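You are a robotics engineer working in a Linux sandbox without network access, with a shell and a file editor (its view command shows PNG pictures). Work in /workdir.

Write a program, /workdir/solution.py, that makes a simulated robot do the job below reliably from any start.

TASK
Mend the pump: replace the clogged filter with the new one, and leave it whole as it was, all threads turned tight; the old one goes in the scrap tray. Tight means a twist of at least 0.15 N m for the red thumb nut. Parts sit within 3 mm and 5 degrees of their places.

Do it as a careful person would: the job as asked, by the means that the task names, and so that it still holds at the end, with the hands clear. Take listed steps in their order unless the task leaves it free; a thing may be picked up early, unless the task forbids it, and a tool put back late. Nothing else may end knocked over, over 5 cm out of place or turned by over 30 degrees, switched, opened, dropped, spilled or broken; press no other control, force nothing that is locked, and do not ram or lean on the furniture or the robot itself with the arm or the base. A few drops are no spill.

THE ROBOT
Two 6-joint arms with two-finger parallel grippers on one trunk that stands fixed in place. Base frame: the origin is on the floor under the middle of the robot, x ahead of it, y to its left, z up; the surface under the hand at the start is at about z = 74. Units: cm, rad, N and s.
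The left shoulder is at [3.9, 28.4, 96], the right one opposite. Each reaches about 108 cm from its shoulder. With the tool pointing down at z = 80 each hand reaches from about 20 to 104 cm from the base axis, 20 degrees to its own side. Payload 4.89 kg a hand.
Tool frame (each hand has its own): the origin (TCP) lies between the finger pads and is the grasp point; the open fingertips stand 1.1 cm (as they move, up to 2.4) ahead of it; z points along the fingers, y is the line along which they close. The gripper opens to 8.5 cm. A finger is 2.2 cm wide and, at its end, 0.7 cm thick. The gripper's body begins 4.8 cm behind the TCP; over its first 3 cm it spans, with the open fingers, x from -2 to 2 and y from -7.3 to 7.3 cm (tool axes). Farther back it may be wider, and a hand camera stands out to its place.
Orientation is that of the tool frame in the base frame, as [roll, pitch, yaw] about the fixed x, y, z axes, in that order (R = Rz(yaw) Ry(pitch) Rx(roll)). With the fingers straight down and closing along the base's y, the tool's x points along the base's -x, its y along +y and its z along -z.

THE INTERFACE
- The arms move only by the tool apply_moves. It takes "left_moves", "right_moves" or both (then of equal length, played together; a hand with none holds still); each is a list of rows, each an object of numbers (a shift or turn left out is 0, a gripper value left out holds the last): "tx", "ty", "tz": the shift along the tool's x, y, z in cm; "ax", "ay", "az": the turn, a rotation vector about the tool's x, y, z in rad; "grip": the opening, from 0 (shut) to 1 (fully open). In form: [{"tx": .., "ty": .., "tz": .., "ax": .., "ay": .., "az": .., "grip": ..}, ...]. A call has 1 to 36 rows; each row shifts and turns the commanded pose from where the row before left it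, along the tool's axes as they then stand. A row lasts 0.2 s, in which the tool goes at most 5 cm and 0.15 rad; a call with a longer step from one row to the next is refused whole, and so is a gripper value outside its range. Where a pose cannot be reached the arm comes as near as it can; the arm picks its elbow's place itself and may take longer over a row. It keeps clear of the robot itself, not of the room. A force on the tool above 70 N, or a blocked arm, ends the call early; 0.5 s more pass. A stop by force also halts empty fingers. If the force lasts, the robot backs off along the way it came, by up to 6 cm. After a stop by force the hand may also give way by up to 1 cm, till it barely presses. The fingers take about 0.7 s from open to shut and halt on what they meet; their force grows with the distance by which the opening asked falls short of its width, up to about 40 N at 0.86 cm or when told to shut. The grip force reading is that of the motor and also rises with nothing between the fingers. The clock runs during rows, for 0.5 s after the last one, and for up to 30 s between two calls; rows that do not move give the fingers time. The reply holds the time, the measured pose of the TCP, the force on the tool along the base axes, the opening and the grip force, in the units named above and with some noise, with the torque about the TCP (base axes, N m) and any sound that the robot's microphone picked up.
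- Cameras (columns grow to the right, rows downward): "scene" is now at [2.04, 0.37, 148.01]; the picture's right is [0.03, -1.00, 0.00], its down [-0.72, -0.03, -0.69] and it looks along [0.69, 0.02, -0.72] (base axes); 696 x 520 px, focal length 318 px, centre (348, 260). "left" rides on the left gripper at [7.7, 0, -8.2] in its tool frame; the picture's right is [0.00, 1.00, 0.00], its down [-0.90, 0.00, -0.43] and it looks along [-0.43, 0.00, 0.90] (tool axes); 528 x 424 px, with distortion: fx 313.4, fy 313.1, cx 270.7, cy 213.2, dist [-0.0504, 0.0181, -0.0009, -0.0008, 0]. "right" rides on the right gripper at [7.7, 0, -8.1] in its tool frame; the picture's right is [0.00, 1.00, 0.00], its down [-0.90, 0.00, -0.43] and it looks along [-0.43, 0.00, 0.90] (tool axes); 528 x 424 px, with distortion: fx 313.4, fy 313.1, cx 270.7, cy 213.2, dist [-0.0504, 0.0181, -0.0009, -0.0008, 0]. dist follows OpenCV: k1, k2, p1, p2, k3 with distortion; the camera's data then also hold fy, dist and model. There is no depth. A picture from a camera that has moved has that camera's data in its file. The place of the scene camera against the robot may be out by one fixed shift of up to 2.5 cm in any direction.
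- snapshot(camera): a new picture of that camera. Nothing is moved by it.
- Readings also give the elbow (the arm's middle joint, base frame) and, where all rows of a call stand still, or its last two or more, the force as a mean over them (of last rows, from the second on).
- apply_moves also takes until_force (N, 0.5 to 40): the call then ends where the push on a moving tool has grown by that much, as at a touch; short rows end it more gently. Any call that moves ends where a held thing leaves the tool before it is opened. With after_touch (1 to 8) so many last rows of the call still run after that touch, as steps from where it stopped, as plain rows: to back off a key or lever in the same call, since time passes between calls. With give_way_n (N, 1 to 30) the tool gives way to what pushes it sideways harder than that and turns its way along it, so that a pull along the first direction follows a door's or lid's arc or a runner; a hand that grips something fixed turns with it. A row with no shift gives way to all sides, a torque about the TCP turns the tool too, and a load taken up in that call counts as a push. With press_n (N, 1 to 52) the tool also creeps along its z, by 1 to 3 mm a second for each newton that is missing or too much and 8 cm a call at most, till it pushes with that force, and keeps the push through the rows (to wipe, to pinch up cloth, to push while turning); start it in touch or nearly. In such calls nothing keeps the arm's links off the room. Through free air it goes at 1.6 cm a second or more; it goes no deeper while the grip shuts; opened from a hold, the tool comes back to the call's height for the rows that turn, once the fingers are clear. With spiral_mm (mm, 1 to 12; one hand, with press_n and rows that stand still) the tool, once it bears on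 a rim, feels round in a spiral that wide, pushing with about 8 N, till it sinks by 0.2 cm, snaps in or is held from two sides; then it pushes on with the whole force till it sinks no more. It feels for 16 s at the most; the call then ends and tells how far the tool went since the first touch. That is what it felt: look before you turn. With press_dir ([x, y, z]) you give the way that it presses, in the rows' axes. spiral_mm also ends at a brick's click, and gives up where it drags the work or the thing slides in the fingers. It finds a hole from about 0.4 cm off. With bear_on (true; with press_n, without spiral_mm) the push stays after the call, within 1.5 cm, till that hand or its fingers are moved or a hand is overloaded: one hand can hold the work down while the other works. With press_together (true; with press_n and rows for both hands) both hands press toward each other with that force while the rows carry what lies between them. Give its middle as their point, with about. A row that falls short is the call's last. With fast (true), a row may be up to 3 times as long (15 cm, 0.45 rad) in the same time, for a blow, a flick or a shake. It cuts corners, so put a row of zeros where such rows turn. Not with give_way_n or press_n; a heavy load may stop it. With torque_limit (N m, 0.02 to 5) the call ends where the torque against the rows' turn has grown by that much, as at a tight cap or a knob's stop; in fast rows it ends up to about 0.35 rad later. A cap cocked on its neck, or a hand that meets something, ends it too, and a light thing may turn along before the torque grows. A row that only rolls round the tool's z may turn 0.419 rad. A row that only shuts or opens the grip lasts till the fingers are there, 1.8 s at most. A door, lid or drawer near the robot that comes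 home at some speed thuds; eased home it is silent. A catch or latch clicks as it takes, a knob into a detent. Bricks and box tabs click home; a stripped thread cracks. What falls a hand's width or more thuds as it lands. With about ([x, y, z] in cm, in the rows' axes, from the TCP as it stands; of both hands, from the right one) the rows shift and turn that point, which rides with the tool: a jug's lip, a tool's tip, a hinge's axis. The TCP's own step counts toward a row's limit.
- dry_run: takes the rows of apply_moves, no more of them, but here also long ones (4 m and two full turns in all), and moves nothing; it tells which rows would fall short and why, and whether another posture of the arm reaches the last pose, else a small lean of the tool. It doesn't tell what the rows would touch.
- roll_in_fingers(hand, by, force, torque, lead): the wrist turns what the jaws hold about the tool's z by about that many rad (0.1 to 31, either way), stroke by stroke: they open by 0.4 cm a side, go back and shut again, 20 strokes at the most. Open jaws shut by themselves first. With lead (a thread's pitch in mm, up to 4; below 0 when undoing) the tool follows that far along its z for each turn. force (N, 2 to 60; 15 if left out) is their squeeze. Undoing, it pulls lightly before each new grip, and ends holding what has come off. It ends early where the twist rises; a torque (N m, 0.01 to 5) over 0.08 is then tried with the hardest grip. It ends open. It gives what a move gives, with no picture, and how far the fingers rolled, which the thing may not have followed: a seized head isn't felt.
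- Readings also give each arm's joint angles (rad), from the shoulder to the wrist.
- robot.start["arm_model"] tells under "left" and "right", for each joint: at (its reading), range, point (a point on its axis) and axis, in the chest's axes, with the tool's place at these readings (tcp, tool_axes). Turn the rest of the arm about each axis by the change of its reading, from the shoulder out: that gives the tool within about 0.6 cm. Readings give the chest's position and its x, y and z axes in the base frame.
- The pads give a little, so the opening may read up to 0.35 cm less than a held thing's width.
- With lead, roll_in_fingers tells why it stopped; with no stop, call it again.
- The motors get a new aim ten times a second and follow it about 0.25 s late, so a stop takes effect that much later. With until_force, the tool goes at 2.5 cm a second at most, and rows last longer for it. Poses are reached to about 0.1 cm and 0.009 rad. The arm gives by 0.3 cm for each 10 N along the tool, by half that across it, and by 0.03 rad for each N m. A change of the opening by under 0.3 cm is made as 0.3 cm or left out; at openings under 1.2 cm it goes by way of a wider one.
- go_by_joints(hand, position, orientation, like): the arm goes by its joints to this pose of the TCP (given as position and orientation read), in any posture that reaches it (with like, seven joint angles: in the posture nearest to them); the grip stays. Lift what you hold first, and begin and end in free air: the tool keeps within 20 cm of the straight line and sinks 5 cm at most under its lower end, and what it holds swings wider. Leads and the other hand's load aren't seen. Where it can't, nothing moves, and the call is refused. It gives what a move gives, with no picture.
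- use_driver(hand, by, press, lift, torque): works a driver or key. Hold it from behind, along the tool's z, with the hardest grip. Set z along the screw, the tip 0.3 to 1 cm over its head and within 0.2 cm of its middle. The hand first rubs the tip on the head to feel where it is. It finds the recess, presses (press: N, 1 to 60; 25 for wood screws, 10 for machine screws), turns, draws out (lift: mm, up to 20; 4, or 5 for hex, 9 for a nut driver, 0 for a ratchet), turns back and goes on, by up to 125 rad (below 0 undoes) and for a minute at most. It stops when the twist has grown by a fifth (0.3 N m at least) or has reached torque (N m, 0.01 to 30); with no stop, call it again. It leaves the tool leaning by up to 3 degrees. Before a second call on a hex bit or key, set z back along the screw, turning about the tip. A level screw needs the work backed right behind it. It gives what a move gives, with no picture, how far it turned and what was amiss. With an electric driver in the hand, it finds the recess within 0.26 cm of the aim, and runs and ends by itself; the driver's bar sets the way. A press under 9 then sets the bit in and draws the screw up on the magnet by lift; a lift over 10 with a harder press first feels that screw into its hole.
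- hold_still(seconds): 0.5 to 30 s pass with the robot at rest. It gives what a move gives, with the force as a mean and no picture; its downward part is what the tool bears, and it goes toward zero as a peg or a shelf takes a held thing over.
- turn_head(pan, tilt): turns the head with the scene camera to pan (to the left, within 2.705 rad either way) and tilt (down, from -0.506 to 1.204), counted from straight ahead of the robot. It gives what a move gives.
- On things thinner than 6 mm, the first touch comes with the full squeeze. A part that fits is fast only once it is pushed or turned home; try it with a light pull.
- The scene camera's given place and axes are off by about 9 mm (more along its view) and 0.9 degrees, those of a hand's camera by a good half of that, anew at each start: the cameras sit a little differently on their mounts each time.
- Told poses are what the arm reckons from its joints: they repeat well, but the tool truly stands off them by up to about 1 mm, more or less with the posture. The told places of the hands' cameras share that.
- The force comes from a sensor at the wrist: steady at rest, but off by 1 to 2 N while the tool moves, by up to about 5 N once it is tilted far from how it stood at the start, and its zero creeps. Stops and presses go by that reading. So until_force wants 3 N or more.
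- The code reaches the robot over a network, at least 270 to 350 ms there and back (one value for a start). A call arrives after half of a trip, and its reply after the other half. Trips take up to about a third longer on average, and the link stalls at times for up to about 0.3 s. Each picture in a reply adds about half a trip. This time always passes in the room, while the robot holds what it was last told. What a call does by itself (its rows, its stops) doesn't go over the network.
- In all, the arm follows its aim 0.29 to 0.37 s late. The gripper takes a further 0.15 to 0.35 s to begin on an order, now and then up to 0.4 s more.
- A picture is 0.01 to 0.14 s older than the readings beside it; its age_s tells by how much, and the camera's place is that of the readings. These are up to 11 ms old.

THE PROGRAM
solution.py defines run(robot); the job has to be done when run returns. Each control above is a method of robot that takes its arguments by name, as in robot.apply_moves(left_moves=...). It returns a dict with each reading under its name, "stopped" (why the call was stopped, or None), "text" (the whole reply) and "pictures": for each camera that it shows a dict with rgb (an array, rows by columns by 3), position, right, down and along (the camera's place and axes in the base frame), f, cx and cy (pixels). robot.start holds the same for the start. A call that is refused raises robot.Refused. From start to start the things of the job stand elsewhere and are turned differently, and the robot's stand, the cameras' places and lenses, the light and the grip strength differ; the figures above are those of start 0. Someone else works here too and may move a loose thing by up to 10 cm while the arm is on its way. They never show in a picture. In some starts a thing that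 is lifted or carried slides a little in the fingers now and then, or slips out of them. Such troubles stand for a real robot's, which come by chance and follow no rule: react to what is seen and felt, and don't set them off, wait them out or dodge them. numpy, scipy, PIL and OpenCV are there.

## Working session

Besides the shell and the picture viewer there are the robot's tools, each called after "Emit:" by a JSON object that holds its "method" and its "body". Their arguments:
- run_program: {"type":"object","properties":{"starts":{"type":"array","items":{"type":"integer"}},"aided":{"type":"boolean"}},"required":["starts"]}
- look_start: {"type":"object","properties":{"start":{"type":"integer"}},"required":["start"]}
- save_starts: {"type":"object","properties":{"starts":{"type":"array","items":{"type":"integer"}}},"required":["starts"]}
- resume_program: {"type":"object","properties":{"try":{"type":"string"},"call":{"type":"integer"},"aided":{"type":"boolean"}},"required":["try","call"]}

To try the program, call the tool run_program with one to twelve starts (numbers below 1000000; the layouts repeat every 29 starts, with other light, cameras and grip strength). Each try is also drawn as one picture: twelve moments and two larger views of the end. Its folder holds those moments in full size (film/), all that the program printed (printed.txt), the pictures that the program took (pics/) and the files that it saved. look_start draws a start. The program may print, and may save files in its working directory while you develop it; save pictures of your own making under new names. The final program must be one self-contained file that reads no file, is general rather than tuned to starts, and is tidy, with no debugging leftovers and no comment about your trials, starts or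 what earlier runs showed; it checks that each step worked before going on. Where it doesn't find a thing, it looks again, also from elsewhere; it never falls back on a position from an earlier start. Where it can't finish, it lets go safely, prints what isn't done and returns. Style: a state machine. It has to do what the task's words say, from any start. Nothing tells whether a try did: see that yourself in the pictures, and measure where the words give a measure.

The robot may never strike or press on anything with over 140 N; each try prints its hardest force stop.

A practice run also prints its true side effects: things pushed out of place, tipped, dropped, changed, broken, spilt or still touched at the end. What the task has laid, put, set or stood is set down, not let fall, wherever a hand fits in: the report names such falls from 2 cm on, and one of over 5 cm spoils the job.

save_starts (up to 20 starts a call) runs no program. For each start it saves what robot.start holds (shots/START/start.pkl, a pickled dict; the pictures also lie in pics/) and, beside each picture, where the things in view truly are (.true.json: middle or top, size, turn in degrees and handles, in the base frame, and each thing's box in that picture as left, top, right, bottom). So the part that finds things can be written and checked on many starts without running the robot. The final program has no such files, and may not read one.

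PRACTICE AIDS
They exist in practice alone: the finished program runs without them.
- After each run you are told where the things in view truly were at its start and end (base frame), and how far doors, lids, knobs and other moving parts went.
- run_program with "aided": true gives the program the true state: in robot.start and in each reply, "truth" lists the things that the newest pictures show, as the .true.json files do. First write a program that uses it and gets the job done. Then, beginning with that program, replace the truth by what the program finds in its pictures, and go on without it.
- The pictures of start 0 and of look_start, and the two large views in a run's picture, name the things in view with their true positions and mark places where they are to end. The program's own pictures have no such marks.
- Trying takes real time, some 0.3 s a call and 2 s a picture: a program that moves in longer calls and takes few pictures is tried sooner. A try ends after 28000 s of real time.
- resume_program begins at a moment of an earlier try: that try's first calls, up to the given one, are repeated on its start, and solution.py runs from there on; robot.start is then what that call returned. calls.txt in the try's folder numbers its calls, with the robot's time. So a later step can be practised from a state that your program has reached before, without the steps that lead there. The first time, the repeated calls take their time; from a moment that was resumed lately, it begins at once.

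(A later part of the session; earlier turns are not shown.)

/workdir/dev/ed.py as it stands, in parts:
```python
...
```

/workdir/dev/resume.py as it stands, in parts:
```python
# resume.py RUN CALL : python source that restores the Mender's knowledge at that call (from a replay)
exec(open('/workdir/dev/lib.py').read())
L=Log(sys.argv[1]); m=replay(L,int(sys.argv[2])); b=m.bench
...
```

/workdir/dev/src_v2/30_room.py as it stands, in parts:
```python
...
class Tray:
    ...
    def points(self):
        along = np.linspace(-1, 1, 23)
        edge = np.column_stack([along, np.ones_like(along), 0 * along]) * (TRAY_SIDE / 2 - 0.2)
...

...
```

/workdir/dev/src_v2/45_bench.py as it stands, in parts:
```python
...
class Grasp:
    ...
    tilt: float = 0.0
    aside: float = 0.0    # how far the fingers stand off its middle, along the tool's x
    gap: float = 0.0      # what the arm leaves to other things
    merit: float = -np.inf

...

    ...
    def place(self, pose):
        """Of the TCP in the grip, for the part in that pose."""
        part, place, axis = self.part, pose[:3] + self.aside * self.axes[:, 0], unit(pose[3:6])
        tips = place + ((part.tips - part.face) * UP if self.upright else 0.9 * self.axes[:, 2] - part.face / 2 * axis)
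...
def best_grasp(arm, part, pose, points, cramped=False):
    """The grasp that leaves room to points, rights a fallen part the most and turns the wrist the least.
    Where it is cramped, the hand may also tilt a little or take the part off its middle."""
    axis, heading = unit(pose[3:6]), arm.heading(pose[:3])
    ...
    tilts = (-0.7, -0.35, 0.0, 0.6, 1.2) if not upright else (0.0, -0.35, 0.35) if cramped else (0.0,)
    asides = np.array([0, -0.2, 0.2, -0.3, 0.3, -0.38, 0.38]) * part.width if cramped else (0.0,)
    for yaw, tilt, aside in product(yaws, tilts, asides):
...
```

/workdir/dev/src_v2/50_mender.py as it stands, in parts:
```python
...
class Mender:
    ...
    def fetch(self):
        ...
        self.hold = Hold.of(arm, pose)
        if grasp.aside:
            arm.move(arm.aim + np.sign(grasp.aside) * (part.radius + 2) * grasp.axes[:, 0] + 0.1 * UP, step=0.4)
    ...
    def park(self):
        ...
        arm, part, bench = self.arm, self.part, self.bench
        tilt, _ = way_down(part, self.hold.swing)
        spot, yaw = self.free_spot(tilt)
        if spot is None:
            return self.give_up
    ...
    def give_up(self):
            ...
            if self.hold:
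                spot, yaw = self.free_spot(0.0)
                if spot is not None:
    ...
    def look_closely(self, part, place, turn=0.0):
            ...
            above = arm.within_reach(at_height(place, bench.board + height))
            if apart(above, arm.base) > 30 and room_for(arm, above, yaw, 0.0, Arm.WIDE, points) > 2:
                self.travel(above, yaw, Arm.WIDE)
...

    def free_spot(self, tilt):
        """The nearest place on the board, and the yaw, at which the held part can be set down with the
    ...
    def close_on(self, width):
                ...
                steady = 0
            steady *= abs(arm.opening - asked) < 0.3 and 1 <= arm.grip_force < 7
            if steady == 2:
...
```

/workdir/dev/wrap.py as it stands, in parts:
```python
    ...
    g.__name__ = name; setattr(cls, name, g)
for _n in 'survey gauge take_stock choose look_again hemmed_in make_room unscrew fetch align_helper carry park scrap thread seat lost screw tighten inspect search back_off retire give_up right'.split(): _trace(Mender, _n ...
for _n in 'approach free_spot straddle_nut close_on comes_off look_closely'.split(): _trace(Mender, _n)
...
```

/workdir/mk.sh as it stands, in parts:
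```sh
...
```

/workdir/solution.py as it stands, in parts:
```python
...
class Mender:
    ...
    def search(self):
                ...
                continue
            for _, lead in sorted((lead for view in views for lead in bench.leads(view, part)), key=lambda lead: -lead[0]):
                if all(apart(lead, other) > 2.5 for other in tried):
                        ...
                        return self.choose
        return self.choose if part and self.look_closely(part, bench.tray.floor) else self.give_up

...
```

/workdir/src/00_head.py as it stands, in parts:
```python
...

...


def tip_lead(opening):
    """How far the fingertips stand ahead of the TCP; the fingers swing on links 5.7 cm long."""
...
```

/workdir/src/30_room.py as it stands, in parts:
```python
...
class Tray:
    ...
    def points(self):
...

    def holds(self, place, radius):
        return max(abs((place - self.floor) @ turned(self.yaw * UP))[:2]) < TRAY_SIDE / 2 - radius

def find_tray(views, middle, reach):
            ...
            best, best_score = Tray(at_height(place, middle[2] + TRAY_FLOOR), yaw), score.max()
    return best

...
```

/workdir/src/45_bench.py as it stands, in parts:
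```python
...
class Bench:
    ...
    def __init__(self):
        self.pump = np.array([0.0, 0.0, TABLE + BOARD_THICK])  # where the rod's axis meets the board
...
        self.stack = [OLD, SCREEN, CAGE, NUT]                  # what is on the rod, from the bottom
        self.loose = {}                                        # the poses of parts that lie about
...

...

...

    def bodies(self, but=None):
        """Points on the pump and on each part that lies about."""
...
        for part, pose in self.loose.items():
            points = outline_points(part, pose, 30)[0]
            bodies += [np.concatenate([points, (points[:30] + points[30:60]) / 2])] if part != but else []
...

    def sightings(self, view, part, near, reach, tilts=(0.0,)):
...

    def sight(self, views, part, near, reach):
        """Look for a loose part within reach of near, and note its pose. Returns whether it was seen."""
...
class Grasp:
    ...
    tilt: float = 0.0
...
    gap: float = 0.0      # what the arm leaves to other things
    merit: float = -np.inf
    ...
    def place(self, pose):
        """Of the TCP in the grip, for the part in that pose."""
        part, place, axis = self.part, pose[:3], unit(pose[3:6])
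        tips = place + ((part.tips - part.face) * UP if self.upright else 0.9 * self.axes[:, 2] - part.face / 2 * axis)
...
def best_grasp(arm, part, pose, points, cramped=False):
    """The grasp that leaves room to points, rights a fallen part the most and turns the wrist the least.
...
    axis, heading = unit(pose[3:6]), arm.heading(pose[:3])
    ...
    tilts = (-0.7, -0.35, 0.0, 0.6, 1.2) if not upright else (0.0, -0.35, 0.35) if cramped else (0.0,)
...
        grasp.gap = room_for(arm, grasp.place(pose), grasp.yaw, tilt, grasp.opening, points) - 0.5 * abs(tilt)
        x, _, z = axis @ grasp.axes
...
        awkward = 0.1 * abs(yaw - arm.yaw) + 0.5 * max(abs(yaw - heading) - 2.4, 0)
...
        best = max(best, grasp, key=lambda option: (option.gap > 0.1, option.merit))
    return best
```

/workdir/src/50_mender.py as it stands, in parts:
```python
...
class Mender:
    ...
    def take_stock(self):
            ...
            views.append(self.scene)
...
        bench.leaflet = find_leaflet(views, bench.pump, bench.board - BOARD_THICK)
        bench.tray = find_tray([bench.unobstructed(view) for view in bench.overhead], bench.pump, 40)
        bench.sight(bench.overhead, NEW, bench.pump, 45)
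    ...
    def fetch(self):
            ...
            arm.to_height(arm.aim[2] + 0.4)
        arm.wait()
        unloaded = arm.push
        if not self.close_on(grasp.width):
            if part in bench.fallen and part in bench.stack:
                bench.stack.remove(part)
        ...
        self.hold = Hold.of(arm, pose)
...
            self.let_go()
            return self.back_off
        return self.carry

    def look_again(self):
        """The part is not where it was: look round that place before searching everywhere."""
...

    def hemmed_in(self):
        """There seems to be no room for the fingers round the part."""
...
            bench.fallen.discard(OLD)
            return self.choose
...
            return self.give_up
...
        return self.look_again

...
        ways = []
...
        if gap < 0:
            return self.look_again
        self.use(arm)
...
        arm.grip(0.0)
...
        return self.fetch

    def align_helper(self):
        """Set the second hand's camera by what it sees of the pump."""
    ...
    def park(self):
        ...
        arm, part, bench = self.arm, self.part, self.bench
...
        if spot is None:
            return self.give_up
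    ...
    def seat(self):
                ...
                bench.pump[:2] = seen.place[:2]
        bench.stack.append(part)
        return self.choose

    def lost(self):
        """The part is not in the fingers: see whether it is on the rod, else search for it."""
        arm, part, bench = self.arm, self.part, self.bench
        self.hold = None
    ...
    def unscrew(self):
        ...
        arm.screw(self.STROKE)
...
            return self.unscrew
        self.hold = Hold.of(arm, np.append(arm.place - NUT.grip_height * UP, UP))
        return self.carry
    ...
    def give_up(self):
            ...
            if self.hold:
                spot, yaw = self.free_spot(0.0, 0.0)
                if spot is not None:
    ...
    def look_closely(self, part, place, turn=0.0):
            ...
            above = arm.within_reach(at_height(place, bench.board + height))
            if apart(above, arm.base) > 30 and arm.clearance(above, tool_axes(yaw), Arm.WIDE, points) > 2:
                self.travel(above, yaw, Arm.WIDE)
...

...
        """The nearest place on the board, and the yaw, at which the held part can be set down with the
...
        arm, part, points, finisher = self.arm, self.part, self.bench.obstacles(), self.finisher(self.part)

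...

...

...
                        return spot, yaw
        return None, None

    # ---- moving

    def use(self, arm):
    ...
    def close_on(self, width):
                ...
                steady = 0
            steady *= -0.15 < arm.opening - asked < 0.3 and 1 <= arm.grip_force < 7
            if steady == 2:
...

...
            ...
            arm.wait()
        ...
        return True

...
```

View /workdir/v/a.png

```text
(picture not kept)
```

```bash
cd /workdir; cp -r src dev/src_v2; python3 - <<'E'
exec(open('dev/ed.py').read())
ed('00','''def tip_lead(opening):''','''def square(middle, half, yaw, heights):
    """Points on the walls of an upright square box, at those heights above middle."""
    along = np.linspace(-half, half, int(4 * half) + 1)
    edge = np.column_stack([along, half + 0 * along, 0 * along])
    rim = np.concatenate([edge @ turned((yaw + k * np.pi / 2) * UP).T for k in range(4)])
    return np.concatenate([middle + rim + height * UP for height in heights])


def tip_lead(opening):''')
ed('30',("        along = np.linspace(-1, 1, 23)","\n    def holds"),'''        return square(self.floor, TRAY_SIDE / 2 - 0.2, self.yaw, (0.8, TRAY_RIM - TRAY_FLOOR))
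''')
ed('45','''        self.stack = [OLD''','''        self.outlet = 0.0                                      # the direction of the pump's nozzle
        self.stack = [OLD''',
("    def bodies(self, but=None):","        for part, pose in self.loose.items():\n            points"),'''    def find_outlet(self):
        ways = self.pump + 5.5 * UP + np.multiply.outer((4.6, 5.1, 5.6), spokes(72))
        blue = sum(view.coloured("blue", ways).sum(axis=0) for view in self.overhead)
        self.outlet = gaussian_filter1d(blue, 2, mode="wrap").argmax() * 2 * np.pi / 72

    def pump_bodies(self):
        """Points on the cradle, the housing, the nozzle, the stack and the rod."""
        pump, top = self.pump, self.seat([PLATE, *self.stack][-1])
        nozzle = np.array(list(product(np.linspace(3, 6.1, 7), (-0.7, 0.7), (4.9, 6.4))))
        return [square(pump, 4.15, self.outlet, (0.4, 1.6, 2.8)), square(pump, 2.9, self.outlet, (3.4, 4.4)),
                pump + nozzle @ turned(self.outlet * UP).T, drum(top, 3.1, top[2] - self.board - 4.4),
                drum(pump + ROD_TOP * UP, 0.4, ROD_TOP - OLD.seat)[::8]]

    def bodies(self, but=None):
        """Points on the pump and on each part that lies about."""
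        bodies = [] if but in self.stack else self.pump_bodies()
''',
("    def sightings(self","    def sight(self"),'''    def sightings(self, view, part, near, reach, tilts=(0.0,)):
        """The likely fits of a loose part within reach of near. The nut may also have fallen onto the cage."""
        view, taken = self.unobstructed(view), [pose for other, pose in self.loose.items() if other != part]
        found = [seen for seen in self.candidates(view.without(self.pump_bodies()), part, near, reach, tilts)
                 if all(apart(seen.place, place) > 2.5 for place in taken)
                 and all(apart(point, self.pump) > 3.5 for point in face_points(part, seen.pose))]
        if part is NUT and NUT in self.fallen and apart(near, self.pump) < CAGE.radius:
            found += lying_fits(view, NUT, self.seat(NUT), CAGE.radius)
        return [seen for seen in found if seen.sure]

''',
'''    aside: float = 0.0    # how far the fingers stand off its middle, along the tool's x
''','''    lie: float = 0.0      # the part's tilt once it is set down again
''',
"pose[:3] + self.aside * self.axes[:, 0], unit","pose[:3], unit",
'''    Where it is cramped, the hand may also tilt a little or take the part off its middle."""''','''    Where it is cramped, the hand may tilt a little for an upright part too."""''',
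("    asides = np.array","    return best"),'''    for yaw, tilt in product(yaws, tilts):
        grasp = Grasp(part, upright, np.clip(yaw, heading - Arm.ROLL, heading + Arm.ROLL), tilt)
        grasp.gap = room_for(arm, grasp.place(pose), grasp.yaw, tilt, grasp.opening, points) - 0.5 * abs(tilt)
        x, _, z = axis @ grasp.axes
        end_tilt, grasp.lie = (0.0, 0.0) if upright else way_down(part, np.arctan2(x, -z))
        awkward = 0.1 * abs(yaw - arm.yaw) + 0.5 * max(abs(yaw - heading) - 2.4, 0)
        grasp.merit = (10 * min(grasp.gap, 0.5) + min(grasp.gap, 3.0) - awkward
                       - 5 * grasp.lie - abs(end_tilt) - 0.5 * abs(tilt))
        best = max(best, grasp, key=lambda option: (option.gap > 0.1, option.merit))
''')
ed('50','''        bench.leaflet = find_leaflet(views, bench.pump, bench.board - BOARD_THICK)
        bench.tray =''','''        bench.find_outlet()
        bench.leaflet = find_leaflet(views, bench.pump, bench.board - BOARD_THICK)
        bench.tray =''',
'''        if not self.close_on(grasp.width):
''','''        arm.wait()
        unloaded = arm.push
        if not self.close_on(grasp.width):
''',
("        if grasp.aside:","    def look_again"),'''        if part in bench.stack and not self.comes_off(unloaded):
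            self.let_go()
            return self.back_off
        return self.carry

''',
("    def hemmed_in(self):","    def align_helper"),'''    def hemmed_in(self):
        """There seems to be no room for the fingers round the part."""
        bench, part = self.bench, self.part
        if part is OLD and bench.in_tray(OLD):
            bench.fallen.discard(OLD)
            return self.choose
        if part not in bench.loose or self.visits[self.hemmed_in, part] > 4:
            return self.give_up
        if bench.leaflet and all(state != self.make_room for state, _ in self.visits):
            ahead, aside, _ = (bench.loose[part][:3] - bench.leaflet.origin) @ bench.leaflet.axes
            if -part.radius < ahead < part.radius + 1.5 and abs(aside) < Leaflet.HALF_WIDTH:
                return self.make_room
        return self.look_again

    def make_room(self):
        """With the shut fingers, ease the leaflet's edge back from the part that it stands on or against."""
        bench, part, leaflet, points = self.bench, self.part, self.bench.leaflet, self.bench.obstacles()
        pose, facing = bench.loose[part], unit(at_height(leaflet.axes[:, 0], 0))
        ahead, aside, _ = (pose[:3] - leaflet.origin) @ leaflet.axes
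        tips = pose[:3] + (2.0 - ahead) * facing + (part.extent(unit(pose[3:6]), UP) + 1.2) * UP
        ways = []
        for arm, tilt in product(self.arms, (0.0, 0.35, 0.6)):
            for yaw in yaws_for(arm, tips, 37):
                place = tips - tip_lead(0.0) * tool_axes(yaw, tilt)[:, 2]
                gap = room_for(arm, place, yaw, tilt, 0.0, points[points[:, 2] > tips[2] + 2.5])
                ways.append((min(gap, 2.0) - tilt, arm, place, yaw, tilt))
        gap, arm, place, yaw, tilt = max(ways, key=lambda way: way[0])
        if gap < 0:
            return self.look_again
        self.use(arm)
        self.travel(at_height(place, bench.board + self.CRUISE), yaw)
        arm.grip(0.0)
        arm.move(place + 7 * UP, tilt=tilt)
        if not arm.feel_down(place[2], step=0.5):
            stroke = min(8.0 - ahead, 5.5 + 2.5 * abs(aside) / Leaflet.HALF_WIDTH)  # its middle moves under 4 cm
            arm.move(place - stroke * facing, step=0.3, until_force=12)
            arm.move(place)
        views = self.look_round(bench.pump + self.HIGH * UP)
        bench.leaflet = find_leaflet(views, bench.pump, bench.board - BOARD_THICK) or leaflet
        bench.sight(views, part, pose[:3], STRAY)
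        return self.fetch

''',
'''        tilt, _ = way_down(part, self.hold.swing)
        spot, yaw = self.free_spot(tilt)
''','''        tilt, lie = way_down(part, self.hold.swing)
        spot, yaw = self.free_spot(tilt, lie)
''',
'''            bench.stack.append(part)
        return self.choose

    # ---- states: the nut''','''            bench.stack.append(part)
        else:
            bench.sight([view], part, bench.pump, CAGE.radius)
        return self.choose

    # ---- states: the nut''',
("        if strokes * self.STROKE","        self.hold = Hold.of(arm, np.append"),'''        if strokes * self.STROKE / (2 * np.pi) * PITCH < NUT_TRAVEL or not self.comes_off(unloaded):
            return self.unscrew
''',
"self.free_spot(0.0)","self.free_spot(0.0, 0.0)",
"room_for(arm, above, yaw, 0.0, Arm.WIDE, points) > 2","arm.clearance(above, tool_axes(yaw), Arm.WIDE, points) > 2",
("    def free_spot(self, tilt):","    # ---- moving\n"),'''    def free_spot(self, tilt, lie):
        """The nearest place on the board, and the yaw, at which the held part can be set down with the
        hand so tilted; from there it must be in reach of the arm that finishes with it, and easy to right."""
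        arm, part, points, finisher = self.arm, self.part, self.bench.obstacles(), self.finisher(self.part)

        def free_yaws(one, lean):
            yaws = yaws_for(one, spot, 19) if one.slack(spot + self.CRUISE * UP) > 1 else ()
            opening = opening_for(2 * part.radius)
            return (yaw for yaw in yaws if room_for(one, spot + 2.7 * UP, yaw, lean, opening, points) > margin)

        def easy_to_right(yaw):
            axis = unit(at_height(tool_axes(yaw, tilt) @ self.hold.axis, 0))
            grasp = best_grasp(arm, part, poses_of(spot + part.radius * UP + part.face / 2 * axis, axis)[0], points)
            return grasp.gap > margin - 0.8 and not grasp.lie

        for margin, spot in product((2.5, 1.0), self.bench.free_spots(part.radius)[::5 if tilt or lie else 2]):
            if next(free_yaws(finisher, 0.0), None) is not None:
                for yaw in free_yaws(arm, tilt):
                    if lie != ON_SIDE or easy_to_right(yaw):
                        return spot, yaw
        return None, None

''',
"abs(arm.opening - asked) < 0.3 and","-0.15 < arm.opening - asked < 0.3 and",
'''    def let_go(self):''','''    def comes_off(self, unloaded):
        """Draw the gripped part up the rod bit by bit. If the wrist comes to bear the pump, go back down."""
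        arm, z = self.arm, self.arm.aim[2]
        for rise in np.arange(0.35, ROD_TOP - self.part.seat, 1.3):
            arm.to_height(z + rise, step=rise / 3)
            arm.wait()
            if arm.push < unloaded - 2.0:
                arm.feel_down(z, 6.0)
                return False
        return True

    def let_go(self):''')
E
sed -i 's/look_again hemmed_in/look_again hemmed_in make_room/; s/close_on look_closely/close_on comes_off look_closely/' dev/wrap.py; ./mk.sh; python3 dev/lint.py
cat > /tmp/q6.py <<'E'
exec(open('/workdir/dev/lib.py').read())
for run in ('017_start50','017_start108','015_start79'):
    L=Log(run); n0=[e[0] for e in L.E if e[4].startswith('unscrew')][0]; m=replay(L,n0); b=m.bench
    print(run,b.outlet,leaf_err(b.leaflet,L.T),'hand only',leaf_err(find_leaflet(b.overhead,b.pump,b.board-.9),L.T),b.loose.get(NEW))
    for v in [L.view(n) for n,c,st,_ in L.snaps if st.startswith('gauge')]:
        F=lying_fits(b.unobstructed(v).without(b.pump_bodies()),NEW,np.array([67.7,-4.5,77.1]),1.5)
        print('  ',v.n,[f's{f.support:.2f} d{f.detail:.1f} v{f.in_view:.2f} c{f.colour:.2f}' for f in F[:1]],len(b.sightings(v,NEW,b.pump,12)))
    b.stack=[]; b.leaflet=Leaflet([56.5,9.3,np.radians(22),0,-.04],74); b.loose[NEW]=poses_of(np.array([67.9,-4.7,77.1]),UP)[0]; a,g=m.approach(NEW,b.loose[NEW]); print(a.side,g.yaw,g.tilt,g.gap)
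E
OMP_NUM_THREADS=1 python3 /tmp/q6.py
```

```text
undefined set() set()
unused {'__init__', '_'}
long [265, 923, 1161] lines 1714
017_start50 1.5707963267948966 (array([ 0.3,  0.3, -0. ]), np.float64(-0.9), np.float64(5.0)) hand only (array([ 0.3,  0.3, -0. ]), np.float64(-1.2), np.float64(4.9)) [67.512 -4.486 77.065  0.     0.     1.     0.   ]
   9 ['s1.00 d0.0 v0.21 c1.00'] 0
   11 ['s0.79 d0.0 v0.46 c1.00'] 2
   13 ['s0.88 d0.0 v0.46 c1.00'] 3
   15 ['s0.73 d1.0 v0.57 c1.00'] 1
   17 ['s0.73 d0.0 v0.46 c1.00'] 0
   19 [] 0
right 1.2890233250007426 0.0 1.7590824259959899
017_start108 1.5707963267948966 (array([0.1, 0.2, 0. ]), np.float64(-0.3), np.float64(5.1)) hand only (array([ 0.2,  0.2, -0.1]), np.float64(-0.4), np.float64(4.8)) [67.894 -4.516 77.025  0.     0.     1.     0.   ]
   9 [] 0
   11 ['s0.75 d1.0 v0.49 c1.00'] 2
   13 ['s0.78 d1.0 v0.56 c1.00'] 2
   15 ['s0.77 d1.0 v0.61 c1.00'] 1
   17 ['s0.76 d1.0 v0.49 c1.00'] 1
   19 [] 0
right 1.289204384878992 0.0 1.7587177281671142
015_start79 1.5707963267948966 (array([ 0.3,  0. , -0. ]), np.float64(-0.1), np.float64(4.9)) hand only (array([0.3, 0.1, 0. ]), np.float64(-0.1), np.float64(4.9)) [67.79  -4.498 77.005  0.     0.     1.     0.   ]
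   9 ['s1.00 d1.0 v0.20 c1.00'] 0
   11 ['s0.75 d0.9 v0.51 c1.00'] 1
   13 ['s0.86 d0.0 v0.50 c1.00'] 2
   15 ['s0.73 d1.0 v0.60 c1.00'] 1
   17 ['s0.73 d0.2 v0.51 c1.00'] 1
   19 [] 0
right 1.289204384878992 0.0 1.7587177281671142
```

```bash
cd /workdir && python3 - <<'E'
exec(open('dev/ed.py').read())
ed('50',("            for _, lead in sorted((lead","        return self.choose if part and"),'''            leads = [lead for view in views for lead in bench.leads(view, part)]
            for promise, place in sorted(leads, key=lambda lead: -lead[0]):
                if all(apart(place, other) > 2.5 for other in tried):
                    tried.append(place)
                    if self.look_closely(part, place) or promise > 0.7 and self.look_closely(part, place, turn=2.5):
                        return self.choose
''')
E
./mk.sh && cat dev/drops.py >> solution.py && echo "SALT=0; CHANCE=0.45; MOST=4; SPARED=(64.44,54.65)" >> solution.py && python3 -c "import solution"
```

```text
(no output)
```

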